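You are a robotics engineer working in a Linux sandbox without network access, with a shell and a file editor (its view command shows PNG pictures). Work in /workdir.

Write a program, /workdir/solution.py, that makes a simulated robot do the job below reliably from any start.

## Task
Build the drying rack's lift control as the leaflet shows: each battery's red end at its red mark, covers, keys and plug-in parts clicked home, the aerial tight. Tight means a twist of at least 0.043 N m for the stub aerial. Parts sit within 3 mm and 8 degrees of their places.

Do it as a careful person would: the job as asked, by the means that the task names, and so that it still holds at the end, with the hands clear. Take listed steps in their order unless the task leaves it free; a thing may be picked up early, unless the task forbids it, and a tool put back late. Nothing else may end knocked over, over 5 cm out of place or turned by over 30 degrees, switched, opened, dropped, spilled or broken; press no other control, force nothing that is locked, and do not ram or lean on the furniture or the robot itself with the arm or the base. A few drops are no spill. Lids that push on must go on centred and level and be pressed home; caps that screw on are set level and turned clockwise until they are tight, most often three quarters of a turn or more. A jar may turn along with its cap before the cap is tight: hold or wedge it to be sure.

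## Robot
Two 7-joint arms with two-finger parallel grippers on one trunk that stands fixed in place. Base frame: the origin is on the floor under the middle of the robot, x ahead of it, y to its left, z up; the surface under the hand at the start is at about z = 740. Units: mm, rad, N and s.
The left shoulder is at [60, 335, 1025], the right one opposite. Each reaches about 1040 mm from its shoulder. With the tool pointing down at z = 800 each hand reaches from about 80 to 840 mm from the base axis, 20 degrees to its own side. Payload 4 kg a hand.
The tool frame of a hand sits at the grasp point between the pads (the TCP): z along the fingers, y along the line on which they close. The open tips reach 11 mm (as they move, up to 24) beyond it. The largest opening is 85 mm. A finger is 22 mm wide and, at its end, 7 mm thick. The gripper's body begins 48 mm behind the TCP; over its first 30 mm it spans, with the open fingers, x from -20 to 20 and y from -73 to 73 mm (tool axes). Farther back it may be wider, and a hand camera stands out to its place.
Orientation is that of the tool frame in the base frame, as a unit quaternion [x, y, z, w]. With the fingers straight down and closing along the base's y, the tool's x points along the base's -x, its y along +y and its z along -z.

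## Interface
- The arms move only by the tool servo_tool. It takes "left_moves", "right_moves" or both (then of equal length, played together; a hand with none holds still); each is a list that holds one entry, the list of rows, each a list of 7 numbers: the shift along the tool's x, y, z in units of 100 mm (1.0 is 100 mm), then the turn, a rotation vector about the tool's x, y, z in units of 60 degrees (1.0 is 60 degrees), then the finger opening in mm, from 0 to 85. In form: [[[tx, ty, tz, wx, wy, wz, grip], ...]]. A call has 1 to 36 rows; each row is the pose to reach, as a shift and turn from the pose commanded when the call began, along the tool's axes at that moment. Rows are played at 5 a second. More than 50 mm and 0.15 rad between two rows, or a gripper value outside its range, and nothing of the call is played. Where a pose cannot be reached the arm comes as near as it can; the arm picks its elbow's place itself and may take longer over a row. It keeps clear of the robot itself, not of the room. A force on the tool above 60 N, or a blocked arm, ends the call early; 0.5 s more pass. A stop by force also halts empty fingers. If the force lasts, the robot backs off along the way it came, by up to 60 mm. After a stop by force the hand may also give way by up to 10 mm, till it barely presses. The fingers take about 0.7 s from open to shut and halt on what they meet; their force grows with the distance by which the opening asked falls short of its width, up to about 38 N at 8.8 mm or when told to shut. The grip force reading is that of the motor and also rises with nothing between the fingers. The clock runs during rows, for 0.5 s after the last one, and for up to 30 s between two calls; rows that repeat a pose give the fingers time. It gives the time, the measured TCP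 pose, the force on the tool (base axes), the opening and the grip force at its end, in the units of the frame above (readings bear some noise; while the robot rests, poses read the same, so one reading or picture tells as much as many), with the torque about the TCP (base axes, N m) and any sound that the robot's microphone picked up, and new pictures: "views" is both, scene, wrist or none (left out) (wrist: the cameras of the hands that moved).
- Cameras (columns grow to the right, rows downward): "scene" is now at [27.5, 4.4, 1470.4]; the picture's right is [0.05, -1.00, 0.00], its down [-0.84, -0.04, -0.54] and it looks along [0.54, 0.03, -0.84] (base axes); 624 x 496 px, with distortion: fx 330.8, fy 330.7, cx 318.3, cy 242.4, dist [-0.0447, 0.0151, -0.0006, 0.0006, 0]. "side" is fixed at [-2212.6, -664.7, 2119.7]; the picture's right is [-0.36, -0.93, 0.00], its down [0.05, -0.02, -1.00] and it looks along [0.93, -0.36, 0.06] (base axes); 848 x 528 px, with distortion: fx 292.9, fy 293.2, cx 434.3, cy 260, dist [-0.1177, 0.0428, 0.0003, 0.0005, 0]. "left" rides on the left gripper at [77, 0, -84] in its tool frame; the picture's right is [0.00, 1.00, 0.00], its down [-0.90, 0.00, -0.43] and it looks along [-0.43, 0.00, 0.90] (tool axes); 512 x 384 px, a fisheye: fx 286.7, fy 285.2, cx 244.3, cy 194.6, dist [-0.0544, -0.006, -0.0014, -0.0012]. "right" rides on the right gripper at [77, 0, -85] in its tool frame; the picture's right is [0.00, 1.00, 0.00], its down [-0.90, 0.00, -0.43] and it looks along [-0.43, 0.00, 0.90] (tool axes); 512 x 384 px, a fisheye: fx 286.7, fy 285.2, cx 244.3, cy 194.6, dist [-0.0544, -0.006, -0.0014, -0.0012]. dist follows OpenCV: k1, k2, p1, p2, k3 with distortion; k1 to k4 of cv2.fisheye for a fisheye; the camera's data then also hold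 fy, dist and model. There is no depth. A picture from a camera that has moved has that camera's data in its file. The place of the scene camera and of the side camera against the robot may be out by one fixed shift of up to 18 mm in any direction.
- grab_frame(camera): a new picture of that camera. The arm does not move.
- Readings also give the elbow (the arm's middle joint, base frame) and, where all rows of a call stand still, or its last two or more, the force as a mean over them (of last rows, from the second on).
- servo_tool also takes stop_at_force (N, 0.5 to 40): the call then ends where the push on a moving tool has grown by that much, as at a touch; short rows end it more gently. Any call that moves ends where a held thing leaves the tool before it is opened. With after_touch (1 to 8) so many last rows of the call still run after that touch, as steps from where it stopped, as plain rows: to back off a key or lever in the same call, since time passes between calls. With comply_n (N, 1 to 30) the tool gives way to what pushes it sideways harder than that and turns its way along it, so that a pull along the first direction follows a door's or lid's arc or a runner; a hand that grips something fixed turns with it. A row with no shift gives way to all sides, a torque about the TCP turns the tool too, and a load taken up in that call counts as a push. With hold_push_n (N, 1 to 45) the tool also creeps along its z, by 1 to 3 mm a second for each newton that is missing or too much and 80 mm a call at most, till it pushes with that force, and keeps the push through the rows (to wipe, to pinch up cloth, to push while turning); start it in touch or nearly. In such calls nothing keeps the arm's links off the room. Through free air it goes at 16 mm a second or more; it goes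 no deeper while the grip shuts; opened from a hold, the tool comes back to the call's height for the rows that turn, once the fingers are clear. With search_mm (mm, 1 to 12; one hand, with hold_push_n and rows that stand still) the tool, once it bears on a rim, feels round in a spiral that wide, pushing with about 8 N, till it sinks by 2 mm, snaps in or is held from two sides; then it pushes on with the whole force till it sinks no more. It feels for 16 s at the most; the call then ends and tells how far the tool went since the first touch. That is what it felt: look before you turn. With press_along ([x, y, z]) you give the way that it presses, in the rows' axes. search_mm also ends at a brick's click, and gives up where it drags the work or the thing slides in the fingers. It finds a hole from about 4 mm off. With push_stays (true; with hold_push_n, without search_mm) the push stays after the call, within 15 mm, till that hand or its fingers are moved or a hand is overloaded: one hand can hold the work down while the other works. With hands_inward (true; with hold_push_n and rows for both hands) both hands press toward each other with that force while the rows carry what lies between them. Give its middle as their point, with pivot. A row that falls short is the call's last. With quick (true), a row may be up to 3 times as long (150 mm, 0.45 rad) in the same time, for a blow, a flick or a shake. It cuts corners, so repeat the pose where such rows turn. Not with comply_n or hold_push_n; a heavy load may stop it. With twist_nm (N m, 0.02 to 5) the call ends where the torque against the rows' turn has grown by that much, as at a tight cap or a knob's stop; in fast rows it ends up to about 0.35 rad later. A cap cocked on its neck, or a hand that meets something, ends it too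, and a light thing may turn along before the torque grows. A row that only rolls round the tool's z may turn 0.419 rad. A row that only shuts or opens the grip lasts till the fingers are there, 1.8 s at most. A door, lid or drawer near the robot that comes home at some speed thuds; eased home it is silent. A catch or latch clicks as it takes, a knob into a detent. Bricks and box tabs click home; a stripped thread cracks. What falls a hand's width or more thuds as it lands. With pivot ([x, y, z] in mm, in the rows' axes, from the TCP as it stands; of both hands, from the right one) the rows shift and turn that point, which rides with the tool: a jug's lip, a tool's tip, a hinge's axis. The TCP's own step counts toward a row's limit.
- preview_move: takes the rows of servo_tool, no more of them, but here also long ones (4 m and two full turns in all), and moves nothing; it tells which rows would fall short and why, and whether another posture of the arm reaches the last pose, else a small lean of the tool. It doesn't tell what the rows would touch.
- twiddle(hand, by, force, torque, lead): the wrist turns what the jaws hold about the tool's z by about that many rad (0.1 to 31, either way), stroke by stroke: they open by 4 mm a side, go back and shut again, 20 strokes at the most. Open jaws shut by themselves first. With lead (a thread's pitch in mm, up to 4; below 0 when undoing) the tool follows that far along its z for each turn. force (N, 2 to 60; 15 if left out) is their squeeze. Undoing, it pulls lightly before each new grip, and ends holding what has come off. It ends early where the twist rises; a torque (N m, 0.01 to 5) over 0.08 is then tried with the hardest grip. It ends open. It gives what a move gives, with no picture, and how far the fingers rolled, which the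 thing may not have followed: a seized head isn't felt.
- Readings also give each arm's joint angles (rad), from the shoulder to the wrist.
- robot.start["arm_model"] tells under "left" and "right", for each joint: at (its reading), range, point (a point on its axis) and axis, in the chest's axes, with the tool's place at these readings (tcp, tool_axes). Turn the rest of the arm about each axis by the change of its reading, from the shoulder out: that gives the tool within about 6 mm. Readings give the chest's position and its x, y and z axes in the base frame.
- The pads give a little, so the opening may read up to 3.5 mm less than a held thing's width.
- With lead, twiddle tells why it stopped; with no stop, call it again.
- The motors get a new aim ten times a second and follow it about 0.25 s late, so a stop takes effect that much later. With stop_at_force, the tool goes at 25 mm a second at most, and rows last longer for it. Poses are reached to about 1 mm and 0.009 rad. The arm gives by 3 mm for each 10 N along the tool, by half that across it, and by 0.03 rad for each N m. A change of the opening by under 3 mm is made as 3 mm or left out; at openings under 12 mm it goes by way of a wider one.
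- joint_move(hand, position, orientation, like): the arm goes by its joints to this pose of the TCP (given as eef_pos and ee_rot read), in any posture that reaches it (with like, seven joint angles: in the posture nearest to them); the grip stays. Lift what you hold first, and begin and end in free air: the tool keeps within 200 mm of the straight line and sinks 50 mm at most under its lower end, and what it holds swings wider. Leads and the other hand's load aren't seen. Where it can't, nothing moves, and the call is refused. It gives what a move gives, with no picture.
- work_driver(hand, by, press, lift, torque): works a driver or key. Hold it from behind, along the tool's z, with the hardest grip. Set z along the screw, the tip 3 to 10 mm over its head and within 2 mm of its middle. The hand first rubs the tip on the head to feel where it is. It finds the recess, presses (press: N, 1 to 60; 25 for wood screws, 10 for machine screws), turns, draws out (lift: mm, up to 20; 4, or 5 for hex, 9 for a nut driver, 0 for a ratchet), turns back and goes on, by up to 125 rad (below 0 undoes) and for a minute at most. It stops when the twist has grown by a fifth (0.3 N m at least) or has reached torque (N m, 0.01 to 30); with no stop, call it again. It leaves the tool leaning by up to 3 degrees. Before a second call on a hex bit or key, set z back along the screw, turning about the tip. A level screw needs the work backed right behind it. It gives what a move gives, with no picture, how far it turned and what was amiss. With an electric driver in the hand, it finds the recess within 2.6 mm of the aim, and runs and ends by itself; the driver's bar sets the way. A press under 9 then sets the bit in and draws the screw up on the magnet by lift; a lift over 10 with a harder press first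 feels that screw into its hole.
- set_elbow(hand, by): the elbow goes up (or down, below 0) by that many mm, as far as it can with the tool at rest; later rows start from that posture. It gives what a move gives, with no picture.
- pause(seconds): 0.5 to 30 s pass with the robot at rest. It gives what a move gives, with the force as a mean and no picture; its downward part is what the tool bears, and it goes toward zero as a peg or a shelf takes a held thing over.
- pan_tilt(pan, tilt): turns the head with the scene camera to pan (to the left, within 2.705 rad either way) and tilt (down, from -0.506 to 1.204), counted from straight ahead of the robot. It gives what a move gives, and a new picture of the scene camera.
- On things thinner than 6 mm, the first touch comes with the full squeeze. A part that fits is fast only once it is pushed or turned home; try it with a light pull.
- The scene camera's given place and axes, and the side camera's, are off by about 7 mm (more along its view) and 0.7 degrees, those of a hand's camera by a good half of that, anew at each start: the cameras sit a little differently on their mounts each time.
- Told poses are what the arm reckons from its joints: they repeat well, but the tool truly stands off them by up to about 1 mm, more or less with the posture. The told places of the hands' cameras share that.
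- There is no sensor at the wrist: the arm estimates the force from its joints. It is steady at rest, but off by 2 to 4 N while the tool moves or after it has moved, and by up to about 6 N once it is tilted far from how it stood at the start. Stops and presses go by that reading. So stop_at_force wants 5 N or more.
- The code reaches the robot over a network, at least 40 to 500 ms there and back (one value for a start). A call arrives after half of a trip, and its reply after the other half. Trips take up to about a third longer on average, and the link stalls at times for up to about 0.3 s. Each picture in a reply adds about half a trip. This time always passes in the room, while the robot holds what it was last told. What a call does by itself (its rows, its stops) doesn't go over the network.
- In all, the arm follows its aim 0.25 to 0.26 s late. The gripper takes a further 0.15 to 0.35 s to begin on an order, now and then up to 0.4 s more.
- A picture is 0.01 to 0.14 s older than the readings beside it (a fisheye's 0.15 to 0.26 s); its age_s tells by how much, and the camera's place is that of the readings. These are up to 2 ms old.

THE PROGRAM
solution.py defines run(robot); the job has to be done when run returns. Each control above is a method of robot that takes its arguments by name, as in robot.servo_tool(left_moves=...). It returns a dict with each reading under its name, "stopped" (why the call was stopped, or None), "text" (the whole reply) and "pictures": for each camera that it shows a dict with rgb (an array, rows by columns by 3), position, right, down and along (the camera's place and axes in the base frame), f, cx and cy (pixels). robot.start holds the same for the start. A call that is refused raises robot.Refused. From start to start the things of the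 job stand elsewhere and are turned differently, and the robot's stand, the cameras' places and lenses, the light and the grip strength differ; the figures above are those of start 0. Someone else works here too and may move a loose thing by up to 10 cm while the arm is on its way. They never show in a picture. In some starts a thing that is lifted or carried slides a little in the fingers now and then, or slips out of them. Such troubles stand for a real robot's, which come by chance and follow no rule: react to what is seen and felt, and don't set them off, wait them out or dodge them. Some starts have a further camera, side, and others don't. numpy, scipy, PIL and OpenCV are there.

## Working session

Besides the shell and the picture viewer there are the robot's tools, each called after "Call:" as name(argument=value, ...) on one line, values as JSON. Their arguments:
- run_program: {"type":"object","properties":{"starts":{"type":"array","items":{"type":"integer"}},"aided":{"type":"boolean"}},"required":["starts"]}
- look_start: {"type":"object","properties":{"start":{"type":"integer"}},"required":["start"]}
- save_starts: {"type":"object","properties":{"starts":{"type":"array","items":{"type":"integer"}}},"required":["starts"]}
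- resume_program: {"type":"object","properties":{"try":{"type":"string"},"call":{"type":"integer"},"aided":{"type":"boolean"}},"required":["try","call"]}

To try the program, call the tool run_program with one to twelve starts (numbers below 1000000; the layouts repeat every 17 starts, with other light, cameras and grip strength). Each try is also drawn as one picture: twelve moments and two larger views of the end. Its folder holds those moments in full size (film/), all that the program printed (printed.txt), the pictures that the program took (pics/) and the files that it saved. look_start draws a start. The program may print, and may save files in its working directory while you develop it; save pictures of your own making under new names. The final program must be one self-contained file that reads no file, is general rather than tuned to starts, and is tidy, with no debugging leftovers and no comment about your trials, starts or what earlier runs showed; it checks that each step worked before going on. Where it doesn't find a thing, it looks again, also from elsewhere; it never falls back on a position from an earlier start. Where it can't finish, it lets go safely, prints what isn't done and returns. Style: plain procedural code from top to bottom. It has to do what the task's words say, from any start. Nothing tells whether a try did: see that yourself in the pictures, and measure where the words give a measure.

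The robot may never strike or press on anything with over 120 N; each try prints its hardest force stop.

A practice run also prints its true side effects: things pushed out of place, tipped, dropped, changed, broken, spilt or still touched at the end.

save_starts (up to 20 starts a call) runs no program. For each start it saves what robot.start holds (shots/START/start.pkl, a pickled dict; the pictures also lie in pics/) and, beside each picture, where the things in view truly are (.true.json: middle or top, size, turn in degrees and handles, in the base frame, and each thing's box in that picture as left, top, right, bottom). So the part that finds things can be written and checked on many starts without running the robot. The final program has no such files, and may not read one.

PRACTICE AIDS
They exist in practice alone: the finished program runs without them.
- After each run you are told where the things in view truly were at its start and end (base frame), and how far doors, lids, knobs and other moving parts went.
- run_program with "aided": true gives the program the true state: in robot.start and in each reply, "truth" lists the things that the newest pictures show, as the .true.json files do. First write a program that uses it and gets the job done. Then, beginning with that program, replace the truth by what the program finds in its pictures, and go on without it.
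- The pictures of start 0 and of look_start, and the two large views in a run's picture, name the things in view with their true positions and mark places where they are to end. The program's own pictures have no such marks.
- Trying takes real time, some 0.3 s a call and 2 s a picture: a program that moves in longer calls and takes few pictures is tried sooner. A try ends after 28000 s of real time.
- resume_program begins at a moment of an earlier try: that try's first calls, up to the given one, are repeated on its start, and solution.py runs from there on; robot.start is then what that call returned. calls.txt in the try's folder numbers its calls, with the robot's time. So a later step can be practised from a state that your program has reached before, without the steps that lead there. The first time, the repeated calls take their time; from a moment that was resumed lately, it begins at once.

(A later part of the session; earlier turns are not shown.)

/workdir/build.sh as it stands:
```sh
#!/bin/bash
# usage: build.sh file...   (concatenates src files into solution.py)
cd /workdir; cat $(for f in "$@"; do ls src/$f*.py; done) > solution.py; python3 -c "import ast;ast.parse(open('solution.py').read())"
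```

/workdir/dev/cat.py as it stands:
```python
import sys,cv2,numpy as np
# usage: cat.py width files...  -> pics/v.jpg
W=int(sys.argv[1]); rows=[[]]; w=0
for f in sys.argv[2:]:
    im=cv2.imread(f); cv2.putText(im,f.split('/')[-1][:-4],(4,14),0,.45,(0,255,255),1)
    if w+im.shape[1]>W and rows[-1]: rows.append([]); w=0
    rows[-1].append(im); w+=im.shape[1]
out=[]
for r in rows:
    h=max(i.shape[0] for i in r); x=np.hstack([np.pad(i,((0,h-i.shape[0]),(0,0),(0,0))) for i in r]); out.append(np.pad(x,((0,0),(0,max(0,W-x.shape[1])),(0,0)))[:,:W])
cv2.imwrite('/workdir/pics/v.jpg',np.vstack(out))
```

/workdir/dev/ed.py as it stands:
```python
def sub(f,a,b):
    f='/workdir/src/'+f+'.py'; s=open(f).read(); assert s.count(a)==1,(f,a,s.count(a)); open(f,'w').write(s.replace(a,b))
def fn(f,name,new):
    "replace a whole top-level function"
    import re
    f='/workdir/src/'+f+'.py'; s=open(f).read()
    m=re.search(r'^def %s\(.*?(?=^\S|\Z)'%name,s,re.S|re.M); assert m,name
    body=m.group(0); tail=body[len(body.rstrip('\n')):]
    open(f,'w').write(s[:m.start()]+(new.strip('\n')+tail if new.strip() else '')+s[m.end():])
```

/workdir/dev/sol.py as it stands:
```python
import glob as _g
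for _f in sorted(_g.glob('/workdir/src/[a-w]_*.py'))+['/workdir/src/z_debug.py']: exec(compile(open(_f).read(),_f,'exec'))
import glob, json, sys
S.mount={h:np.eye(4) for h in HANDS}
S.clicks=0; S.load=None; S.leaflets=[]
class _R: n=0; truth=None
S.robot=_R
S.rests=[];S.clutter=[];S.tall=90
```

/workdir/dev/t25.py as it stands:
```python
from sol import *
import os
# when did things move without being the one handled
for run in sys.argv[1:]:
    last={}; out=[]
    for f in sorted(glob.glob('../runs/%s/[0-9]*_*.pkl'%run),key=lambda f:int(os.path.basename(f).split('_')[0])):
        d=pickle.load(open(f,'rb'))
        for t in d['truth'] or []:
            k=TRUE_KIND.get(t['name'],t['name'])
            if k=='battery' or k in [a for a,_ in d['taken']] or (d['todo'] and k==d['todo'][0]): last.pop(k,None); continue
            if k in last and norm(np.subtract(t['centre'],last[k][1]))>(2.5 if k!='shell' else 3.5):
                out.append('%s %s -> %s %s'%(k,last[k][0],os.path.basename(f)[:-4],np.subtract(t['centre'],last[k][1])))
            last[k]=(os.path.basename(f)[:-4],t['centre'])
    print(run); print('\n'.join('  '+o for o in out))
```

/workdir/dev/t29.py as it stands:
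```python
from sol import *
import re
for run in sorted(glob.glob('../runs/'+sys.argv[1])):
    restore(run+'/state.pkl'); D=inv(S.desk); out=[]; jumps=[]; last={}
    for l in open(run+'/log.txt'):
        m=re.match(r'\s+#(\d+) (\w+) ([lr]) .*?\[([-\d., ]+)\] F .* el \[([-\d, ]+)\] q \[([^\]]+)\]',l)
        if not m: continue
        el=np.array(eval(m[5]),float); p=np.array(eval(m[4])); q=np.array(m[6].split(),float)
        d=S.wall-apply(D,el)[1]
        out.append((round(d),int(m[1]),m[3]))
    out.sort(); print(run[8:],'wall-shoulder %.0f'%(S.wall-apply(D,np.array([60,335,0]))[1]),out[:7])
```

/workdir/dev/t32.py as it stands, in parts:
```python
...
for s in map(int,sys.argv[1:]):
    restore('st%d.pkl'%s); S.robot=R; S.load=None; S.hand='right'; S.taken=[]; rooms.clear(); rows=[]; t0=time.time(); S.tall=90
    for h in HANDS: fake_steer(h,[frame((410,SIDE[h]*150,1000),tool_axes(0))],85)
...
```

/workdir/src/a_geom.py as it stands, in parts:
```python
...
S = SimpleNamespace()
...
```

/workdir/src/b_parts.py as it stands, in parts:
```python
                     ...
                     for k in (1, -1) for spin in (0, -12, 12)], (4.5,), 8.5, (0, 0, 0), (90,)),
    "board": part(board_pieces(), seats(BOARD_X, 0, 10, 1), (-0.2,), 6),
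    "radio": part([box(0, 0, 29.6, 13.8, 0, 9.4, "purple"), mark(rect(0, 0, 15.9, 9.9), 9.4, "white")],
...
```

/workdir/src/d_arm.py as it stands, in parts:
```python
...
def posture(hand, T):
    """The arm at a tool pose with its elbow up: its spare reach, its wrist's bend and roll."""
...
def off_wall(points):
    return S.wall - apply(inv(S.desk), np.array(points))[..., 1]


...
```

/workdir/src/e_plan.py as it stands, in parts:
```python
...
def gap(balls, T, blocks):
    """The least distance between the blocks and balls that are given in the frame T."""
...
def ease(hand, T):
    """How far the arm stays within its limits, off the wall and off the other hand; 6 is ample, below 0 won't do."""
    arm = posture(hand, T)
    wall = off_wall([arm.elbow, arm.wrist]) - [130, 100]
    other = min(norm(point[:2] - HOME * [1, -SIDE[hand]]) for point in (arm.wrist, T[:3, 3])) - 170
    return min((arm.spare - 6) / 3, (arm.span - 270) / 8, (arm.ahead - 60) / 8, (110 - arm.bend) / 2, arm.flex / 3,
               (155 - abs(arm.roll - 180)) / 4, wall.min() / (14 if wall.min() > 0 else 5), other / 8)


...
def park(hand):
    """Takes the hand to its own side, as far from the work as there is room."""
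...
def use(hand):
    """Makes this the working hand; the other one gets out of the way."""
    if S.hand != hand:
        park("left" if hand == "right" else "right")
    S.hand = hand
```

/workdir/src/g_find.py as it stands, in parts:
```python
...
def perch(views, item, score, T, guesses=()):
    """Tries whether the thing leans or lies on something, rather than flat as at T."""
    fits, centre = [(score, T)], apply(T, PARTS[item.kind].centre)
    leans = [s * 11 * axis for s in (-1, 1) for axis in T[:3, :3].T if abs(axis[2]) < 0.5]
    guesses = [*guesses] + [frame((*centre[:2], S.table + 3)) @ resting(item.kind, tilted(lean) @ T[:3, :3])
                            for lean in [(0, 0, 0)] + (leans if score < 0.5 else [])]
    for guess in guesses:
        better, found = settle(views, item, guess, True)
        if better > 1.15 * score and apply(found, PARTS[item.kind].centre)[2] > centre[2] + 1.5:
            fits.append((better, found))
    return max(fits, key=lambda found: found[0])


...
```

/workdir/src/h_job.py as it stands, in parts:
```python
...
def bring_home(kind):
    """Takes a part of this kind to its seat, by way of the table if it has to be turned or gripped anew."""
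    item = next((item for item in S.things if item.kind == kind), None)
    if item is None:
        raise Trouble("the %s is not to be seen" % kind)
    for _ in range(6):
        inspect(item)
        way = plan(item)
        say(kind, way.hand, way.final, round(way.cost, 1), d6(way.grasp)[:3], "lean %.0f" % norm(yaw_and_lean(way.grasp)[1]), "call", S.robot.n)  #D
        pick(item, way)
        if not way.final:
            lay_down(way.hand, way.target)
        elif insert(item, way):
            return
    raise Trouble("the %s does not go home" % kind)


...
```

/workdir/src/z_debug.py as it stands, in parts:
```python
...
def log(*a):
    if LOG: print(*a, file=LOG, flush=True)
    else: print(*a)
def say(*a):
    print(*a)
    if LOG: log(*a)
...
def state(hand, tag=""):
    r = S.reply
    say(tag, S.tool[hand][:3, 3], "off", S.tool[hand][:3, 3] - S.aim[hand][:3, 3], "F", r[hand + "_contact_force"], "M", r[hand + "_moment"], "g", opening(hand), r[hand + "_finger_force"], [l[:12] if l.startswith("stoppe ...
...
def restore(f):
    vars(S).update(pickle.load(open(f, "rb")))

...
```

```bash
cd /workdir/dev; export OMP_NUM_THREADS=1 OPENBLAS_NUM_THREADS=1; cat ../runs/030_start2/log.txt | cut -c1-150; cat > t33.py <<'E'
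from sol import *
import sol
restore('../runs/030_start2/state.pkl')
def fake(hand,poses,grip=None): print('ok',len(poses))
sol.steer=fake
try: park('right')
except Trouble as e:
        tb=sys.exc_info()[2]
        while tb.tb_next: tb=tb.tb_next
        L=tb.tb_frame.f_locals
        for P in [S.aim[L['hand']]]+L['best'][1][::3]: a=posture(L['hand'],P); print('     ',P[:3,3].round(),'gap %.0f ease %.1f'%(gap(L['balls'],P,L['blocks']),ease(L['hand'],P)),'spare %.0f span %.0f ahead %.0f flex %.0f roll %.0f'%(a.spare,a.span,a.ahead,a.flex,a.roll),off_wall([a.elbow,a.wrist]).round())
E
python3 t33.py
```

```text
  #1 servo l 6  [410.3, 150.5, 999.9] F [1.2, -0.8, -1.2] g 85.2 el [195, 349, 1423] q [-0.1  0.3 -0.8  1.7  0.2  1.2  2.4]
  #2 grab_frame {'camera': 'left'}
  #3 servo r 8  [410.2, -149.5, 1000.2] F [-1.0, -0.5, 0.6] g 85.2 el [106, -98, 1373] q [ 1.4  0.6  1.5  1.8 -0.6  1.4 -3. ]
  #4 grab_frame {'camera': 'right'}
  travel 170 100 -7.8
calls 4 clock 4.3 cpu 1
  travel 170 100 -7.8
      [ 410. -150. 1000.] gap 300 ease 0.7 spare 247 span 488 ahead 107 flex 67 roll 332 [674. 396.]
      [ 410. -150. 1000.] gap 300 ease 0.7 spare 247 span 488 ahead 107 flex 67 roll 332 [674. 396.]
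      [ 404. -164. 1000.] gap 322 ease -3.2 spare 256 span 479 ahead 97 flex 67 roll 348 [684. 409.]
      [ 396. -184. 1000.] gap 345 ease -3.3 spare 269 span 466 ahead 82 flex 66 roll 12 [700. 430.]
      [ 388. -204. 1000.] gap 364 ease 0.9 spare 282 span 453 ahead 67 flex 65 roll 36 [714. 450.]
      [ 379. -225. 1000.] gap 375 ease -0.9 spare 293 span 442 ahead 53 flex 65 roll 60 [728. 470.]
      [ 371. -245. 1000.] gap 381 ease -2.5 spare 304 span 431 ahead 40 flex 65 roll 85 [741. 491.]
      [ 362. -266. 1000.] gap 395 ease -4.1 spare 314 span 421 ahead 27 flex 64 roll 109 [754. 511.]
      [ 354. -286. 1000.] gap 413 ease -5.6 spare 323 span 412 ahead 15 flex 64 roll 135 [764. 531.]
      [ 346. -306. 1000.] gap 437 ease -7.0 spare 331 span 404 ahead 4 flex 64 roll 160 [773. 551.]
      [ 340. -320. 1000.] gap 456 ease -7.8 spare 335 span 400 ahead -3 flex 64 roll 177 [779. 565.]
      [ 340. -320.  935.] gap 432 ease -2.8 spare 379 span 356 ahead 38 flex 51 roll 177 [748. 565.]
      [ 340. -320.  870.] gap 408 ease 4.6 spare 415 span 320 ahead 97 flex 36 roll 177 [703. 565.]
```

```bash
cd /workdir/dev; export OMP_NUM_THREADS=1 OPENBLAS_NUM_THREADS=1; cat > e5.py <<'E'
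from ed import *
sub('e_plan','(arm.ahead - 60) / 8, (110','max((arm.ahead - 60) / 8, -3), (110')
sub('e_plan','''        park("left" if hand == "right" else "right")
''','''        S.hand = "left" if hand == "right" else "right"
        park(S.hand)
''')
E
python3 e5.py; python3 t33.py; sed -i "s/S.hand='right'; S.taken=\[\]; rooms/S.hand=None; S.taken=[]; rooms/" t32.py; python3 t32.py 30 | cut -c1-200; cd ..; ./build.sh a_ b_ c_ d_ e_ f_ g_ h_ z_
```

```text
  travel 170 100 -5.3
ok 36
      [ 410. -150. 1000.] gap 300 ease 0.7 spare 247 span 488 ahead 107 flex 67 roll 332 [674. 396.]
      [ 410. -150. 1000.] gap 300 ease 0.7 spare 247 span 488 ahead 107 flex 67 roll 332 [674. 396.]
      [ 404. -164. 1000.] gap 322 ease -3.2 spare 256 span 479 ahead 97 flex 67 roll 348 [684. 409.]
      [ 396. -184. 1000.] gap 345 ease -3.3 spare 269 span 466 ahead 82 flex 66 roll 12 [700. 430.]
      [ 388. -204. 1000.] gap 364 ease 0.9 spare 282 span 453 ahead 67 flex 65 roll 36 [714. 450.]
      [ 379. -225. 1000.] gap 375 ease -0.9 spare 293 span 442 ahead 53 flex 65 roll 60 [728. 470.]
      [ 371. -245. 1000.] gap 381 ease -2.5 spare 304 span 431 ahead 40 flex 65 roll 85 [741. 491.]
      [ 362. -266. 1000.] gap 395 ease -3.0 spare 314 span 421 ahead 27 flex 64 roll 109 [754. 511.]
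      [ 354. -286. 1000.] gap 413 ease -3.0 spare 323 span 412 ahead 15 flex 64 roll 135 [764. 531.]
      [ 346. -306. 1000.] gap 437 ease -3.0 spare 331 span 404 ahead 4 flex 64 roll 160 [773. 551.]
      [ 340. -320. 1000.] gap 456 ease -3.0 spare 335 span 400 ahead -3 flex 64 roll 177 [779. 565.]
      [ 340. -320.  935.] gap 432 ease -2.8 spare 379 span 356 ahead 38 flex 51 roll 177 [748. 565.]
      [ 340. -320.  870.] gap 408 ease 4.6 spare 415 span 320 ahead 97 flex 36 roll 177 [703. 565.]
13 122 rows 25 19s [(-3.0, 'tour'), (-3.0, 'tour')]
```

Call:
run_program(starts=[2], aided=true)

```text
start 2: the program ran to its end; ended at 1542 s after 688 calls; force stops 0; side effects: none; picture: runs/031_start2/film.png
truly, at the start (base frame, mm): control back shell middle [535.0, -33.0, 748.0], turned -47.0 degrees; battery middle [381.0, 192.0, 747.0], turned 88.0 degrees; battery middle [513.0, 86.0, 747.0], turned -31.0 degrees; circuit board middle [365.0, -42.0, 753.0], turned -118.0 degrees; radio module middle [226.0, 34.0, 745.0], turned -9.0 degrees; buzzer middle [289.0, 120.0, 745.0], turned -54.0 degrees; control face plate middle [459.0, -147.0, 749.0], turned 170.0 degrees; battery cover middle [700.0, -112.0, 749.0], turned -49.0 degrees; dimmer wheel middle [624.0, -332.0, 747.0], turned -146.0 degrees; stub aerial middle [677.0, -185.0, 748.0], turned 107.0 degrees; green key cap middle [616.0, -6.0, 748.0], turned 53.0 degrees; red key cap middle [838.0, -79.0, 748.0], turned -158.0 degrees; blue key cap middle [460.0, 84.0, 748.0], turned -130.0 degrees; yellow key cap middle [618.0, -197.0, 748.0], turned -9.0 degrees; control leaflet middle [618.0, 131.0, 887.0], turned -45.0 degrees; battery rest middle [408.0, 154.0,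 743.0], turned -45.0 degrees
truly, at the end (base frame, mm): control back shell middle [541.0, -29.0, 748.0], turned -50.0 degrees; circuit board middle [564.0, -56.0, 763.0], turned -50.0 degrees; control face plate middle [563.0, -55.0, 759.0], turned -50.0 degrees; battery cover middle [499.0, 21.0, 759.0], turned -49.0 degrees; dimmer wheel middle [603.0, -84.0, 776.0], turned -76.0 degrees; stub aerial middle [547.0, -17.0, 792.0], turned 158.0 degrees; green key cap middle [532.0, -36.0, 769.0], turned -50.0 degrees; red key cap middle [547.0, -54.0, 769.0], turned 130.0 degrees; blue key cap middle [563.0, -72.0, 769.0], turned -140.0 degrees; yellow key cap middle [578.0, -91.0, 769.0], turned 40.0 degrees; battery rest middle [408.0, 154.0, 743.0], turned -45.0 degrees; board rest middle [343.0, 74.0, 744.0], turned -45.0 degrees; control leaflet middle [618.0, 131.0, 887.0], turned -45.0 degrees; large gear middle [696.0, -301.0, 744.0], turned -45.0 degrees; guide roller middle [721.0, -403.0, 753.0], turned -45.0 degrees; thrust bush middle [771.0, -346.0, 744.0], turned -45.0 degrees
battery left True 5.2 [508.94  88.96 769.19] lean 10 call 68
battery left True 9.6 [380.74 189.52 768.19] lean 0 call 105
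board right True 9.6 [364.08 -41.76 761.7 ] lean 1 call 145
Trying again, as the fingers missed the board.
board right True 9.6 [365.31 -41.12 760.19] lean 0 call 212
buzzer left True 3.6 [288.79 119.63 767.71] lean 0 call 243
radio left True 9.6 [225.51  33.86 766.21] lean 0 call 280
cover right True 8.5 [ 701.87 -114.82  765.52] lean 10 call 315
plate right True 6.6 [ 458.98 -146.98  764.51] lean 0 call 337
aerial right False 3.7 [ 686.75 -190.69  767.18] lean 9 call 360
aerial right False 29.4 [ 484.49 -115.51  763.75] lean 54 call 376
aerial right True 2.2 [ 490.43 -136.51  766.57] lean 0 call 394
wheel right True 2.5 [ 624.21 -331.81  767.53] lean 0 call 435
green right False 5.4 [612.77 -10.64 767.36] lean 14 call 458
green right False 14.8 [ 483.71 -103.11  766.76] lean 35 call 477
green right True 4.2 [475.49 -93.41 775.15] lean 0 call 495
yellow right False 3.0 [ 618.18 -196.8   766.15] lean 0 call 513
yellow right False 14.8 [ 490.94 -122.29  766.77] lean 35 call 530
yellow right True 4.2 [476.24 -93.06 775.15] lean 0 call 550
red right False 21.6 [828.46 -83.35 767.3 ] lean 27 call 568
red right False 14.8 [ 491.23 -122.86  766.77] lean 35 call 586
red right True 4.9 [475.1  -93.18 775.15] lean 0 call 605
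blue left False 17.1 [450.48  73.78 771.24] lean 35 call 633
blue right True 5.2 [ 432.21 -107.65  775.16] lean 0 call 665
The lift control is built.
calls 688 clock 1542.1 cpu 103
```

```bash
cd /workdir; awk '/STEP board/{f=1} /TROUBLE/{if(f) exit} f' runs/031_start2/log.txt | grep -v "grab_frame\|travel" | tail -12 | cut -c1-150; grep -c "" runs/031_start2/log.txt; cd dev; python3 t29.py '031*'; python3 t25.py 031_start2; grep -h "engage" ../runs/031*/log.txt | tr -d '[]' | awk '{printf "%s %.1f,%.1f,%.0f | ", substr($2,1,3), $5-$3, $6-$4, $7}'; cd ..; python3 dev/cat.py 1200 $(ls runs/031_start2/14*_board.jpg | head -2)
```

```text
  inspect board 0.49 shift [-0.67  0.21  1.57] turn [-0.15 -0.5  -0.1 ] z 1.6 ERR [-0.8  0.2  0.2] tilt 0
board right True 9.6 [364.08 -41.76 761.7 ] lean 1 call 145
  #146 servo l 8  [333.5, 101.7, 869.2] F [1.1, 0.4, 0.3] g 85.2 el [183, 237, 1416] q [ 0.7  0.4 -0.2  2.1  0.3  0.7 -0. ]
  #147 servo l 7  [307.6, 271.5, 868.8] F [-0.8, -1.0, -0.1] g 85.2 el [133, 315, 1439] q [ 0.3  0.2  0.   2.4  0.   0.6 -0. ]
  #148 servo l 6  [300.7, 319.9, 868.4] F [-1.6, -0.9, -0.4] g 85.2 el [128, 327, 1440] q [ 0.1  0.2  0.1  2.4 -0.   0.6  0. ]
  #149 servo r 20  [362.6, -41.9, 806.8] F [-1.1, 0.4, 0.6] g 61.2 el [305, -238, 1354] q [ 0.4  0.7 -0.6  1.9  0.6  0.7 -0.2]
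  relocate board 0.44 shift [ 0.62  0.28 -0.04] turn [ 0.   -0.    0.06] z 1.6 ERR [-0.2  0.5  0.2] tilt 0
  #151 servo r 2  [363.4, -41.9, 782.8] F [-0.1, -0.4, 2.3] g 61.2 el [316, -225, 1342] q [ 0.4  0.7 -0.5  1.9  0.6  0.6 -0.2]
  #152 servo r 6 {'stop_at_force': 12} [363.6, -41.4, 762.2] F [0.1, -0.3, 1.2] g 61.2 el [324, -213, 1331] q [ 0.4  0.8 -0.5  1.9  0.6  0.6 -0.2]
  #153 servo r 6  [364.6, -40.3, 766.1] F [-0.9, -0.6, 11.7] g 30.4 el [323, -216, 1333] q [ 0.4  0.8 -0.5  1.9  0.6  0.6 -0.2]
  #154 servo r 4  [364.6, -40.2, 766.1] F [-1.4, -0.4, 0.8] g 61.5 el [322, -216, 1333] q [ 0.4  0.8 -0.5  1.9  0.6  0.6 -0.2]
  #155 servo r 6  [363.2, -41.6, 806.7] F [-1.0, 0.9, 1.2] g 61.5 el [304, -238, 1355] q [ 0.4  0.7 -0.6  1.9  0.6  0.7 -0.2]
1077
031_start2 wall-shoulder 307 [(161, 18, 'l'), (184, 111, 'l'), (184, 113, 'l'), (195, 29, 'l'), (195, 30, 'l'), (197, 17, 'l'), (197, 197, 'l')]
031_start2

bat -0.1,0.8,5 | bat 0.3,-0.1,4 | boa 0.7,0.2,-0 | buz 0.8,-1.1,6 | buz 1.3,-1.1,3 | rad 0.1,-0.2,4 | cov 0.5,0.8,1 | pla 0.5,0.5,1 | aer -0.4,0.1,3 | whe -0.0,0.4,1 | gre 0.9,0.4,-0 | yel 0.3,-0.0,1 | red 0.1,0.5,1 | blu 0.5,0.1,9 | blu 0.4,0.3,1 | 
```

View /workdir/pics/v.jpg

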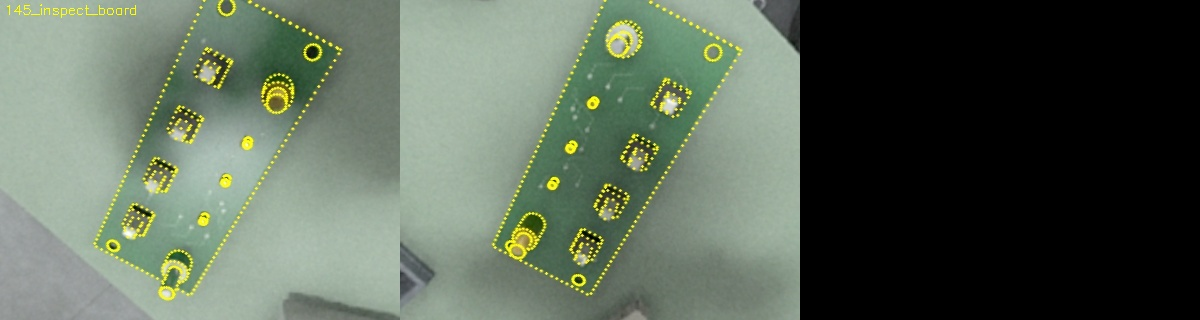

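```bash
cd /workdir/dev; cat > e6.py <<'E'
from ed import *
sub('g_find','centre[2] + 1.5:','centre[2] + 2.5:')
sub('b_parts','(-0.2,), 6)','(-0.6,), 6)')
sub('h_job','        say(kind, way.hand','        log(kind, way.hand')
E
python3 e6.py; cd ..; ./build.sh a_ b_ c_ d_ e_ f_ g_ h_ z_
```

```text
(no output)
```

Call:
run_program(starts=[4,5,6,7,8,9], aided=true)

```text
start 4: the program ran to its end; ended at 1615 s after 636 calls; force stops 0; side effects: ct light is still touched; picture: runs/032_start4/film.png
truly, at the start (base frame, mm): control back shell middle [616.0, 8.0, 748.0], turned -46.0 degrees; battery middle [523.0, 158.0, 751.0], turned -37.0 degrees; battery middle [550.0, 193.0, 751.0], turned -37.0 degrees; circuit board middle [418.0, 55.0, 760.0], turned -115.0 degrees; radio module middle [344.0, 109.0, 745.0], turned 22.0 degrees; buzzer middle [470.0, 198.0, 745.0], turned 57.0 degrees; control face plate middle [555.0, -97.0, 749.0], turned 119.0 degrees; battery cover middle [795.0, -163.0, 749.0], turned -156.0 degrees; dimmer wheel middle [694.0, -109.0, 747.0], turned -55.0 degrees; stub aerial middle [667.0, -180.0, 748.0], turned -80.0 degrees; green key cap middle [720.0, -218.0, 748.0], turned -113.0 degrees; red key cap middle [464.0, -22.0, 748.0], turned -122.0 degrees; blue key cap middle [503.0, -161.0, 748.0], turned 4.0 degrees; yellow key cap middle [667.0, -322.0, 748.0], turned 60.0 degrees; battery rest middle [537.0, 175.0, 743.0], turned -37.0 degrees; board rest middle [414.0, 74.0, 744.0], turned -45.0 degrees
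truly, at the end (base frame, mm): control back shell middle [616.0, 4.0, 748.0], turned -56.0 degrees; circuit board middle [635.0, -26.0, 763.0], turned -56.0 degrees; control face plate middle [635.0, -25.0, 759.0], turned -56.0 degrees; battery cover middle [579.0, 58.0, 759.0], turned -57.0 degrees; dimmer wheel middle [671.0, -58.0, 776.0], turned -142.0 degrees; stub aerial middle [623.0, 15.0, 792.0], turned -41.0 degrees; green key cap middle [605.0, -2.0, 769.0], turned -56.0 degrees; red key cap middle [464.0, -22.0, 748.0], turned -122.0 degrees; blue key cap middle [503.0, -161.0, 748.0], turned 4.0 degrees; yellow key cap middle [539.0, -52.0, 782.0], turned -47.0 degrees; board rest middle [414.0, 74.0, 744.0], turned -45.0 degrees; battery rest middle [537.0, 175.0, 743.0], turned -37.0 degrees; control leaflet middle [772.0, 45.0, 887.0], turned -46.0 degrees; large gear middle [767.0, -301.0, 744.0], turned -45.0 degrees; cable drum middle [841.0, -226.0, 757.0], turned -45.0 degrees; guide roller middle [792.0, -403.0, 753.0], turned -45.0 degrees
Trying again, as the shell is not where it was.
Trying again, as the right hand did not get there.
Trying again, as the right hand did not get there.
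Trying again, as the right hand did not get there.
Trying again, as the right hand did not get there.
Trying again, as the right hand did not get there.
Trying again, as the right hand did not get there.
Trying again, as the right hand did not get there.
Trying again, as the right hand did not get there.
Stopped, as the yellow could not be built in.  Not built in: yellow, red, blue.
The hands are not clear, as the right hand did not get there.
calls 636 clock 1614.8 cpu 86

start 5: the program ran to its end; ended at 419 s after 205 calls; force stops 0; side effects: ct cell0 is still touched; picture: runs/032_start5/film.png
truly, at the start (base frame, mm): control back shell middle [552.0, -4.0, 748.0], turned -31.0 degrees; battery middle [378.0, 130.0, 751.0], turned -41.0 degrees; battery middle [469.0, 122.0, 747.0], turned 118.0 degrees; circuit board middle [272.0, 48.0, 758.0], turned 46.0 degrees; radio module middle [385.0, 225.0, 745.0], turned -140.0 degrees; buzzer middle [423.0, -42.0, 745.0], turned -94.0 degrees; control face plate middle [451.0, -112.0, 749.0], turned -129.0 degrees; battery cover middle [681.0, -147.0, 749.0], turned 86.0 degrees; dimmer wheel middle [549.0, -115.0, 747.0], turned 45.0 degrees; stub aerial middle [561.0, -188.0, 748.0], turned -142.0 degrees; green key cap middle [533.0, -264.0, 748.0], turned 75.0 degrees; red key cap middle [382.0, -63.0, 748.0], turned -39.0 degrees; blue key cap middle [649.0, -229.0, 748.0], turned 147.0 degrees; yellow key cap middle [423.0, 16.0, 748.0], turned -30.0 degrees; control leaflet middle [636.0, 120.0, 887.0], turned -45.0 degrees; battery rest middle [393.0, 147.0, 743.0], turned -41.0 degrees
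truly, at the end (base frame, mm): control back shell middle [551.0, -3.0, 748.0], turned -31.0 degrees; battery middle [397.0, 143.0, 769.0], turned -43.0 degrees; battery middle [489.0, 21.0, 755.0], turned 149.0 degrees; circuit board middle [272.0, 48.0, 758.0], turned 46.0 degrees; radio module middle [385.0, 225.0, 745.0], turned -140.0 degrees; buzzer middle [423.0, -42.0, 745.0], turned -94.0 degrees; control face plate middle [451.0, -112.0, 749.0], turned -129.0 degrees; battery cover middle [681.0, -147.0, 749.0], turned 86.0 degrees; dimmer wheel middle [549.0, -115.0, 747.0], turned 45.0 degrees; stub aerial middle [561.0, -188.0, 748.0], turned -142.0 degrees; green key cap middle [533.0, -264.0, 748.0], turned 75.0 degrees; red key cap middle [382.0, -63.0, 748.0], turned -39.0 degrees; blue key cap middle [649.0, -229.0, 748.0], turned 147.0 degrees; yellow key cap middle [423.0, 16.0, 748.0], turned -30.0 degrees; battery rest middle [393.0, 147.0, 743.0], turned -41.0 degrees; board rest middle [343.0, 74.0, 744.0], turned -45.0 degrees
Trying again, as the left hand did not get there.
Trying again, as the left hand did not get there.
Trying again, as the left hand did not get there.
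Trying again, as the left hand did not get there.
Trying again, as the left hand did not get there.
Trying again, as the left hand did not get there.
Trying again, as the left hand did not get there.
Trying again, as the left hand did not get there.
Stopped, as the battery could not be built in.  Not built in: battery, board, buzzer, radio, cover, plate, aerial, wheel, green, yellow, red, blue.
The hands are not clear, as the left hand did not get there.
calls 205 clock 419.1 cpu 34

start 6: the program ran to its end; ended at 2075 s after 853 calls; force stops 0; side effects: none; picture: runs/032_start6/film.png
truly, at the start (base frame, mm): control back shell middle [598.0, 60.0, 748.0], turned -45.0 degrees; battery middle [454.0, 218.0, 751.0], turned -46.0 degrees; battery middle [518.0, 181.0, 747.0], turned 118.0 degrees; circuit board middle [400.0, 132.0, 758.0], turned 63.0 degrees; radio module middle [327.0, 68.0, 745.0], turned -74.0 degrees; buzzer middle [580.0, 160.0, 745.0], turned 20.0 degrees; control face plate middle [503.0, 36.0, 749.0], turned -44.0 degrees; battery cover middle [706.0, -51.0, 749.0], turned 114.0 degrees; dimmer wheel middle [555.0, -56.0, 747.0], turned 165.0 degrees; stub aerial middle [655.0, -123.0, 748.0], turned 35.0 degrees; green key cap middle [456.0, -57.0, 748.0], turned -68.0 degrees; red key cap middle [671.0, -201.0, 748.0], turned 21.0 degrees; blue key cap middle [587.0, -86.0, 748.0], turned 28.0 degrees; yellow key cap middle [686.0, -261.0, 748.0], turned 28.0 degrees; battery rest middle [470.0, 234.0, 743.0], turned -46.0 degrees; control leaflet middle [710.0, 178.0, 887.0], turned -46.0 degrees
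truly, at the end (base frame, mm): control back shell middle [607.0, 50.0, 748.0], turned -48.0 degrees; circuit board middle [630.0, 24.0, 763.0], turned -48.0 degrees; control face plate middle [630.0, 24.0, 759.0], turned -48.0 degrees; battery cover middle [563.0, 99.0, 759.0], turned 132.0 degrees; dimmer wheel middle [670.0, -3.0, 776.0], turned 151.0 degrees; stub aerial middle [612.0, 62.0, 792.0], turned -151.0 degrees; green key cap middle [597.0, 43.0, 769.0], turned -48.0 degrees; red key cap middle [613.0, 25.0, 769.0], turned 42.0 degrees; blue key cap middle [629.0, 7.0, 769.0], turned -138.0 degrees; yellow key cap middle [645.0, -11.0, 769.0], turned -48.0 degrees; battery rest middle [470.0, 234.0, 743.0], turned -46.0 degrees; board rest middle [414.0, 145.0, 744.0], turned -45.0 degrees; control leaflet middle [710.0, 178.0, 887.0], turned -46.0 degrees
Trying again, as the fingers met something at the board.
Trying again, as the fingers met something at the board.
Trying again, as the cover slid in the fingers.
The lift control is built.
calls 853 clock 2075.2 cpu 142

start 7: the program ran to its end; ended at 133 s after 55 calls; force stops 0; side effects: none; picture: runs/032_start7/film.png
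truly, at the start (base frame, mm): control back shell middle [584.0, 133.0, 748.0], turned 136.0 degrees; battery middle [412.0, 246.0, 747.0], turned -117.0 degrees; battery middle [490.0, 248.0, 751.0], turned -42.0 degrees; circuit board middle [388.0, 116.0, 759.0], turned 133.0 degrees; radio module middle [344.0, 47.0, 745.0], turned -111.0 degrees; buzzer middle [497.0, 36.0, 745.0], turned -63.0 degrees; control face plate middle [560.0, -37.0, 749.0], turned -57.0 degrees; battery cover middle [715.0, -45.0, 749.0], turned -142.0 degrees; dimmer wheel middle [420.0, 6.0, 747.0], turned -140.0 degrees; stub aerial middle [654.0, -177.0, 748.0], turned -110.0 degrees; green key cap middle [677.0, 10.0, 748.0], turned 168.0 degrees; red key cap middle [434.0, -45.0, 748.0], turned -73.0 degrees; blue key cap middle [620.0, -114.0, 748.0], turned -46.0 degrees; yellow key cap middle [695.0, -145.0, 748.0], turned -81.0 degrees; board rest middle [414.0, 145.0, 744.0], turned -45.0 degrees; battery rest middle [475.0, 231.0, 743.0], turned -42.0 degrees
truly, at the end (base frame, mm): control back shell middle [584.0, 133.0, 748.0], turned 136.0 degrees; battery middle [412.0, 246.0, 747.0], turned -117.0 degrees; battery middle [490.0, 248.0, 751.0], turned -42.0 degrees; circuit board middle [388.0, 116.0, 759.0], turned 133.0 degrees; radio module middle [344.0, 47.0, 745.0], turned -111.0 degrees; buzzer middle [497.0, 36.0, 745.0], turned -63.0 degrees; control face plate middle [560.0, -37.0, 749.0], turned -57.0 degrees; battery cover middle [715.0, -45.0, 749.0], turned -142.0 degrees; dimmer wheel middle [420.0, 6.0, 747.0], turned -140.0 degrees; stub aerial middle [654.0, -177.0, 748.0], turned -110.0 degrees; green key cap middle [677.0, 10.0, 748.0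], turned 168.0 degrees; red key cap middle [434.0, -45.0, 748.0], turned -73.0 degrees; blue key cap middle [620.0, -114.0, 748.0], turned -46.0 degrees; yellow key cap middle [695.0, -145.0, 748.0], turned -81.0 degrees; battery rest middle [475.0, 231.0, 743.0], turned -42.0 degrees; board rest middle [414.0, 145.0, 744.0], turned -45.0 degrees
Stopped, as no free way for the left hand.  Not built in: battery, battery, board, buzzer, radio, cover, plate, aerial, wheel, green, yellow, red, blue.
calls 55 clock 132.8 cpu 12

start 8: the program ran to its end; ended at 133 s after 53 calls; force stops 0; side effects: none; picture: runs/032_start8/film.png
truly, at the start (base frame, mm): control back shell middle [633.0, 25.0, 748.0], turned -45.0 degrees; battery middle [473.0, 199.0, 750.0], turned 154.0 degrees; battery middle [567.0, 178.0, 749.0], turned 145.0 degrees; circuit board middle [435.0, 4.0, 759.0], turned 135.0 degrees; radio module middle [403.0, 48.0, 745.0], turned 68.0 degrees; buzzer middle [657.0, 100.0, 745.0], turned 18.0 degrees; control face plate middle [565.0, -83.0, 749.0], turned 57.0 degrees; battery cover middle [759.0, -74.0, 749.0], turned 27.0 degrees; dimmer wheel middle [629.0, -249.0, 747.0], turned 52.0 degrees; stub aerial middle [829.0, -124.0, 748.0], turned 130.0 degrees; green key cap middle [730.0, -178.0, 748.0], turned -153.0 degrees; red key cap middle [638.0, -119.0, 748.0], turned 138.0 degrees; blue key cap middle [531.0, 5.0, 748.0], turned -17.0 degrees; yellow key cap middle [806.0, -174.0, 748.0], turned 107.0 degrees; control leaflet middle [726.0, 165.0, 887.0], turned -46.0 degrees; battery rest middle [518.0, 191.0, 743.0], turned -50.0 degrees
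truly, at the end (base frame, mm): control back shell middle [633.0, 25.0, 748.0], turned -45.0 degrees; battery middle [473.0, 199.0, 750.0], turned 154.0 degrees; battery middle [567.0, 178.0, 749.0], turned 145.0 degrees; circuit board middle [435.0, 4.0, 759.0], turned 135.0 degrees; buzzer middle [657.0, 100.0, 745.0], turned 18.0 degrees; control face plate middle [565.0, -83.0, 749.0], turned 57.0 degrees; battery cover middle [759.0, -74.0, 749.0], turned 27.0 degrees; dimmer wheel middle [629.0, -249.0, 747.0], turned 52.0 degrees; stub aerial middle [829.0, -124.0, 748.0], turned 130.0 degrees; green key cap middle [730.0, -178.0, 748.0], turned -153.0 degrees; red key cap middle [638.0, -119.0, 748.0], turned 138.0 degrees; blue key cap middle [531.0, 5.0, 748.0], turned -17.0 degrees; yellow key cap middle [806.0, -174.0, 748.0], turned 107.0 degrees; battery rest middle [518.0, 191.0, 743.0], turned -50.0 degrees; board rest middle [449.0, 110.0, 744.0], turned -45.0 degrees; control leaflet middle [726.0, 165.0, 887.0], turned -46.0 degrees
Stopped, as no free way for the left hand.  Not built in: battery, battery, board, buzzer, radio, cover, plate, aerial, wheel, green, yellow, red, blue.
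calls 53 clock 132.6 cpu 11

start 9: the program ran to its end; ended at 1157 s after 387 calls; force stops 0; side effects: none; picture: runs/032_start9/film.png
truly, at the start (base frame, mm): control back shell middle [633.0, 166.0, 748.0], turned -45.0 degrees; battery middle [496.0, 306.0, 751.0], turned -27.0 degrees; battery middle [516.0, 346.0, 751.0], turned -27.0 degrees; circuit board middle [385.0, 233.0, 759.0], turned -115.0 degrees; radio module middle [608.0, 282.0, 745.0], turned -33.0 degrees; buzzer middle [722.0, 185.0, 745.0], turned -68.0 degrees; control face plate middle [518.0, 102.0, 749.0], turned 119.0 degrees; battery cover middle [795.0, 67.0, 749.0], turned -136.0 degrees; dimmer wheel middle [734.0, -61.0, 747.0], turned 112.0 degrees; stub aerial middle [635.0, -18.0, 748.0], turned 110.0 degrees; green key cap middle [665.0, -105.0, 748.0], turned -65.0 degrees; red key cap middle [660.0, 234.0, 748.0], turned -44.0 degrees; blue key cap middle [747.0, -191.0, 748.0], turned 143.0 degrees; yellow key cap middle [721.0, 54.0, 748.0], turned -131.0 degrees; control leaflet middle [749.0, 282.0, 887.0], turned -45.0 degrees; battery rest middle [506.0, 326.0, 743.0], turned -27.0 degrees
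truly, at the end (base frame, mm): control back shell middle [628.0, 154.0, 748.0], turned -47.0 degrees; control face plate middle [651.0, 128.0, 760.0], turned -47.0 degrees; battery cover middle [583.0, 201.0, 759.0], turned -47.0 degrees; dimmer wheel middle [734.0, -61.0, 747.0], turned 112.0 degrees; blue key cap middle [747.0, -191.0, 748.0], turned 143.0 degrees; battery rest middle [506.0, 326.0, 743.0], turned -27.0 degrees; control leaflet middle [749.0, 282.0, 887.0], turned -45.0 degrees
Trying again, as the plate is not where it was.
Trying again, as the shell is not to be seen.
Trying again, as the shell is not to be seen.
Trying again, as the shell is not to be seen.
Trying again, as the shell is not to be seen.
Trying again, as the shell is not to be seen.
Trying again, as the shell is not to be seen.
Trying again, as the shell is not to be seen.
Stopped, as the plate could not be built in.  Not built in: plate, aerial, wheel, green, yellow, red, blue.
calls 387 clock 1156.9 cpu 98
```

```bash
cd /workdir; for s in 4 5; do echo == $s; grep -n -m1 -B9 -A8 "TROUBLE" runs/032_start$s/log.txt | sed 's/ F \[[^]]*\]//' | cut -c1-250; done; for s in 7 8; do echo == $s; tail -12 runs/032_start$s/log.txt | sed 's/ F \[[^]]*\]//' | cut -c1-150 | head -7; done
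```

```text
== 4
605-  hold wheel 0.48 shift [-0.24 -0.22 -0.  ] turn [ 0.07  0.05 -0.01] z 0.0 ERR [ 0.8 -1.6 -1.1] tilt 0
606-  #383 servo r 4  [694.2, -110.8, 798.2] g 19.6 el [433, -256, 1204] q [ 0.2  1.1 -0.4  0.8  0.4  1.3  1.8]
607-  travel 0 25 4.5
608-  #384 servo r 36  [678.1, -51.7, 824.5] g 19.6 el [391, -152, 1214] q [ 0.5  1.1  0.3  0.7 -0.3  1.3 -1.7]
609-  #385 servo r 1  [678.3, -51.7, 825.0] g 19.6 el [391, -152, 1214] q [ 0.5  1.1  0.3  0.7 -0.3  1.3 -1.7]
610-  #386 grab_frame {'camera': 'right'}
611-  slide [0.66, 0.65, 0.57, 0.1, 0.26, 0.49, 0.66]
612-  hold wheel 0.66 shift [-0.14  0.29  0.  ] turn [-0.14  2.07  0.01] z 57.2 ERR [ 0.2  0.5 -0.9] tilt 0
613-  relocate shell 0.05 shift [-2.16  1.98 -0.  ] turn [-0.   -0.   -0.68] z 0.4 ERR [-1.5  1.   0.6] tilt 0
614:TROUBLE the shell is not where it was
615-  #387 servo r 3  [678.7, -52.1, 869.8] g 19.6 el [387, -158, 1226] q [ 0.5  1.1  0.3  0.7 -0.2  1.4 -1.7]
616-  travel 0 0 6.6
617-  #388 servo r 36  [694.5, -109.8, 797.4] g 19.6 el [429, -248, 1209] q [ 0.2  1.1 -0.3  0.8  0.4  1.2  1.8]
618-  #389 servo r 1  [694.3, -109.6, 797.4] g 19.6 el [429, -248, 1209] q [ 0.2  1.1 -0.3  0.8  0.4  1.2  1.8]
619-  #390 servo r 2  [693.9, -109.8, 779.9] g 19.6 el [433, -247, 1201] q [ 0.2  1.1 -0.3  0.8  0.4  1.2  1.8]
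620-  #391 servo r 11 {'stop_at_force': 8} [694.5, -109.8, 768.2] g 19.6 el [436, -247, 1195] q [ 0.2  1.2 -0.3  0.8  0.4  1.2  1.8]
621-  #392 servo r 1  [694.0, -109.8, 768.2] g 19.6 el [436, -247, 1195] q [ 0.2  1.2 -0.3  0.8  0.4  1.2  1.8]
622-  #393 servo r 4  [694.0, -109.8, 768.2] g 29.3 el [435, -246, 1195] q [ 0.2  1.2 -0.3  0.8  0.4  1.2  1.8]
== 5
246-  #159 servo l 1  [508.4, 42.4, 782.7] g 50.8 el [317, 158, 1311] q [ 0.6  0.8 -0.2  1.6  0.5  0.8  1. ]
247-  lag [ 8.07  4.94 -2.18 -3.32  1.25 -1.57]
248-  #160 servo l 14 {'stop_at_force': 8} [507.2, 41.9, 779.1] g 50.8 el [321, 159, 1307] q [ 0.6  0.8 -0.2  1.6  0.5  0.8  1.1] stopped in row 8 (left hand): the force on the tool changed by as much as was asked; the commanded pose now lies on the 
249-  engage battery [-0.25  0.  ] [7.25 3.8  7.95] 0
250-  #161 servo l 1  [507.2, 41.7, 781.1] g 50.8 el [320, 160, 1308] q [ 0.6  0.8 -0.2  1.6  0.5  0.8  1.1]
251-  travel 0 0 11.1
252-  #162 servo l 5  [512.7, 45.3, 801.6] g 50.8 el [309, 169, 1323] q [ 0.6  0.8 -0.2  1.6  0.5  0.8  1.1]
253-  #163 servo l 2  [512.6, 45.3, 801.4] g 50.8 el [309, 169, 1323] q [ 0.6  0.8 -0.2  1.6  0.5  0.8  1.1]
254-  #164 servo l 3  [512.6, 45.3, 801.4] g 50.8 el [309, 169, 1323] q [ 0.6  0.8 -0.2  1.6  0.5  0.8  1.1]
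255:TROUBLE the left hand did not get there
256-  #165 servo l 5  [507.9, 46.7, 869.6] g 50.8 el [284, 194, 1354] q [ 0.6  0.7 -0.2  1.5  0.5  0.9  1.1]
257-  travel 0 0 9.2
258-  #166 servo l 5  [457.0, 89.0, 865.0] g 50.8 el [261, 242, 1384] q [ 0.4  0.6 -0.3  1.8  0.4  0.8  1.2]
259-  #167 servo l 5  [390.5, 145.3, 859.7] g 50.8 el [226, 305, 1410] q [ 0.2  0.4 -0.4  2.1  0.3  0.6  1.5]
260-  #168 servo l 4  [395.2, 144.5, 786.7] g 50.8 el [281, 266, 1377] q [ 0.3  0.6 -0.3  2.2  0.5  0.4  1.3]
261-  #169 servo l 1  [395.4, 144.4, 787.0] g 50.8 el [281, 266, 1377] q [ 0.3  0.6 -0.3  2.2  0.5  0.4  1.3]
262-  #170 servo l 3  [395.4, 144.4, 787.0] g 50.8 el [281, 266, 1377] q [ 0.3  0.6 -0.3  2.2  0.5  0.4  1.3]
263-TROUBLE the left hand did not get there
== 7
  #51 servo r 13  [943.5, -415.2, 875.2] g 85.1 el [446, -385, 1183] q [-0.1  1.2 -0.   0.6 -0.1  0.7  0.2]
  #52 grab_frame {'camera': 'right'}
  locate shell 0.52 [583.71 132.83 740.23  -0.01   0.01 135.72]
  locate plate 0.61 [559.73 -36.9  740.     0.     0.01 -57.32]
  locate cover 0.74 [715.11 -45.36 740.02   0.    -0.    37.38]
  travel 0 0 0.4
  #53 servo r 31  [340.7, -320.2, 869.4] g 85.1 el [156, -327, 1435] q [ 0.1  0.2  0.1  2.3 -0.   0.6 -0. ]
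== 8
  #49 servo r 15  [878.4, -408.4, 897.0] g 85.2 el [444, -359, 1195] q [-0.1  1.2  0.3  0.5 -0.3  1.1 -0.3]
  #50 grab_frame {'camera': 'right'}
  locate shell 0.51 [632.82  24.15 740.24   0.01   0.02 -45.09]
  locate plate 0.60 [564.74 -83.72 739.99   0.    -0.01  56.45]
  locate cover 0.69 [759.12 -75.   740.03  -0.    -0.    27.28]
  travel 0 0 1.1
  #51 servo r 29  [339.3, -319.4, 868.9] g 85.2 el [156, -319, 1434] q [ 0.2  0.2  0.2  2.3 -0.1  0.6  0. ]
```

```bash
cd /workdir; grep -n "travel" runs/032_start7/log.txt | tail -3; sed -n 205,246p runs/032_start5/log.txt | sed 's/ el \[[^]]*\] q \[[^]]*\]//' | cut -c1-175; echo; grep -n -m2 -B8 "TROUBLE" runs/032_start4/log.txt | tail -10 | sed 's/ el \[[^]]*\]//'| cut -c1-260
```

```text
71:  travel 0 0 0.4
73:  travel 170 100 -7.7
75:  travel 0 0 inf
  lag [ 0.09  0.13 -0.97 -0.48  0.08 -0.39]
  #136 servo l 13 {'stop_at_force': 8} [501.3, 37.7, 778.4] F [-0.8, 2.7, 2.2] g 50.8 stopped in row 7 (left hand): the force on the tool changed by as much as was asked; the 
  engage battery [0. 0.] [ 0.97 -0.53  7.18] 0
  #137 servo l 1  [500.0, 38.7, 780.6] F [-1.2, 2.8, 0.5] g 50.8
  #138 servo l 1  [501.1, 38.8, 782.6] F [-0.6, 2.3, 0.2] g 50.8
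  lag [ 0.84  0.36 -0.31 -0.47  0.07 -0.29]
  #139 servo l 13 {'stop_at_force': 8} [501.4, 37.7, 778.5] F [1.2, 1.7, 1.2] g 50.8 stopped in row 7 (left hand): the force on the tool changed by as much as was asked; the c
  engage battery [0. 0.] [ 1.07 -0.53  7.28] 0
  #140 servo l 1  [500.2, 38.8, 780.9] F [-0.6, 2.4, 0.2] g 50.8
  #141 servo l 1  [501.5, 38.6, 782.2] F [-0.9, 2.3, -0.5] g 50.8
  lag [ 0.79  0.8  -0.72 -0.58  0.02 -0.38]
  #142 servo l 13 {'stop_at_force': 8} [501.1, 38.4, 779.0] F [0.1, 0.4, 1.3] g 50.8 stopped in row 7 (left hand): the force on the tool changed by as much as was asked; the c
  engage battery [0. 0.] [0.77 0.17 7.78] 0
  #143 servo l 1  [501.0, 39.8, 782.2] F [0.1, 1.5, -0.1] g 50.8
  #144 servo l 1  [501.9, 39.0, 782.1] F [-1.1, 1.7, -0.9] g 50.8
  lag [ 1.43  1.14 -0.98 -0.9   0.36 -0.35]
  #145 servo l 13 {'stop_at_force': 8} [501.4, 38.3, 778.8] F [-0.5, 1.7, 1.1] g 50.8 stopped in row 7 (left hand): the force on the tool changed by as much as was asked; the 
  engage battery [-0.25  0.  ] [1.07 0.07 7.58] 0
  #146 servo l 1  [501.2, 39.4, 781.2] F [-0.6, 1.1, 0.9] g 50.8
  travel 0 0 inf
  #147 servo l 5  [502.4, 39.5, 801.8] F [0.5, 1.3, -1.5] g 50.8
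  #148 servo l 2  [502.4, 39.5, 801.6] F [0.5, 1.3, -1.5] g 50.8
  #149 grab_frame {'camera': 'left'}
  slide [0.79, 0.79, 0.37, 0.25, 0.38, 0.79, 0.78]
  hold battery 0.79 shift [-0.6   0.08 -0.  ] turn [ 0.02  0.08 -0.03] z 45.5 ERR [-0.6  1.6 -0.9] tilt 12
  relocate shell 0.53 shift [-0.13  0.45  0.06] turn [-0.01 -0.    0.02] z 0.1 ERR [-0.7  0.8  0.1] tilt 0
  #150 servo l 4  [501.7, 39.0, 781.8] F [-0.1, 0.6, 0.6] g 50.8
  lag [ 1.59  1.2  -1.25 -1.13  0.33 -0.83]
  #151 servo l 13 {'stop_at_force': 8} [501.7, 38.8, 779.1] F [-1.3, 1.5, 1.5] g 50.8 stopped in row 7 (left hand): the force on the tool changed by as much as was asked; the 
  engage battery [-0.25  0.  ] [1.75 0.7  7.95] 0
  #152 servo l 1  [501.8, 39.3, 781.7] F [-0.7, 0.4, -0.3] g 50.8
  #153 servo l 1  [503.5, 39.6, 782.4] F [-0.4, 0.5, -0.7] g 50.8
  lag [ 3.13  2.43 -1.04 -1.54  0.62 -0.63]
  #154 servo l 13 {'stop_at_force': 8} [503.0, 39.0, 779.7] F [-0.4, 1.8, 0.8] g 50.8 stopped in row 6 (left hand): the force on the tool changed by as much as was asked; the 
  engage battery [-0.25  0.  ] [3.05 0.9  8.55] 0
  #155 servo l 1  [503.2, 39.9, 782.3] F [-1.4, 0.9, 0.2] g 50.8
  #156 servo l 1  [505.2, 41.2, 783.0] F [-1.1, 1.9, -0.2] g 50.8
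  lag [ 5.48  3.   -1.02 -2.16  0.69 -1.08]
  #157 servo l 14 {'stop_at_force': 8} [505.2, 40.4, 779.3] F [-0.8, 1.3, 1.7] g 50.8 stopped in row 7 (left hand): the force on the tool changed by as much as was asked; the 
  engage battery [-0.25  0.  ] [5.25 2.3  8.15] 0
  #158 servo l 1  [504.8, 41.4, 781.8] F [-1.0, 0.5, -0.3] g 50.8
  #159 servo l 1  [508.4, 42.4, 782.7] F [0.0, 1.5, -0.4] g 50.8

--
959-  #608 servo r 2  [651.1, -81.3, 804.9] F [-0.4, 4.0, -1.2] g 16.0 q [ 0.4  1.   0.1  0.9 -0.1  1.2  0.2]
960-  lag [  6.35 -19.39  -0.72  -0.41   1.2   -1.29]
961-  #609 servo r 17 {'stop_at_force': 8} [651.0, -77.8, 802.9] F [-0.5, 3.6, 2.1] g 16.0 q [ 0.4  1.   0.1  1.  -0.1  1.2  0.2] stopped in row 8 (right hand): the force on the tool changed by as much as was asked; the commanded pose now lies on the row's lin
962-  engage yellow [0. 0.] [  4.87 -16.29   9.35] 0
963-  #610 servo r 1  [650.4, -80.0, 804.8] F [0.6, 2.2, 0.0] g 16.0 q [ 0.4  1.   0.1  1.  -0.1  1.2  0.2]
964-  travel 0 0 3.0
965-  #611 servo r 7  [654.7, -93.2, 823.9] F [2.0, 0.6, -1.2] g 16.0 q [ 0.4  1.   0.1  0.9 -0.1  1.2  0.2]
966-  #612 servo r 3  [654.6, -93.2, 823.7] F [1.9, 0.5, -1.3] g 16.0 q [ 0.4  1.   0.1  0.9 -0.1  1.2  0.2]
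967:TROUBLE the right hand did not get there
```

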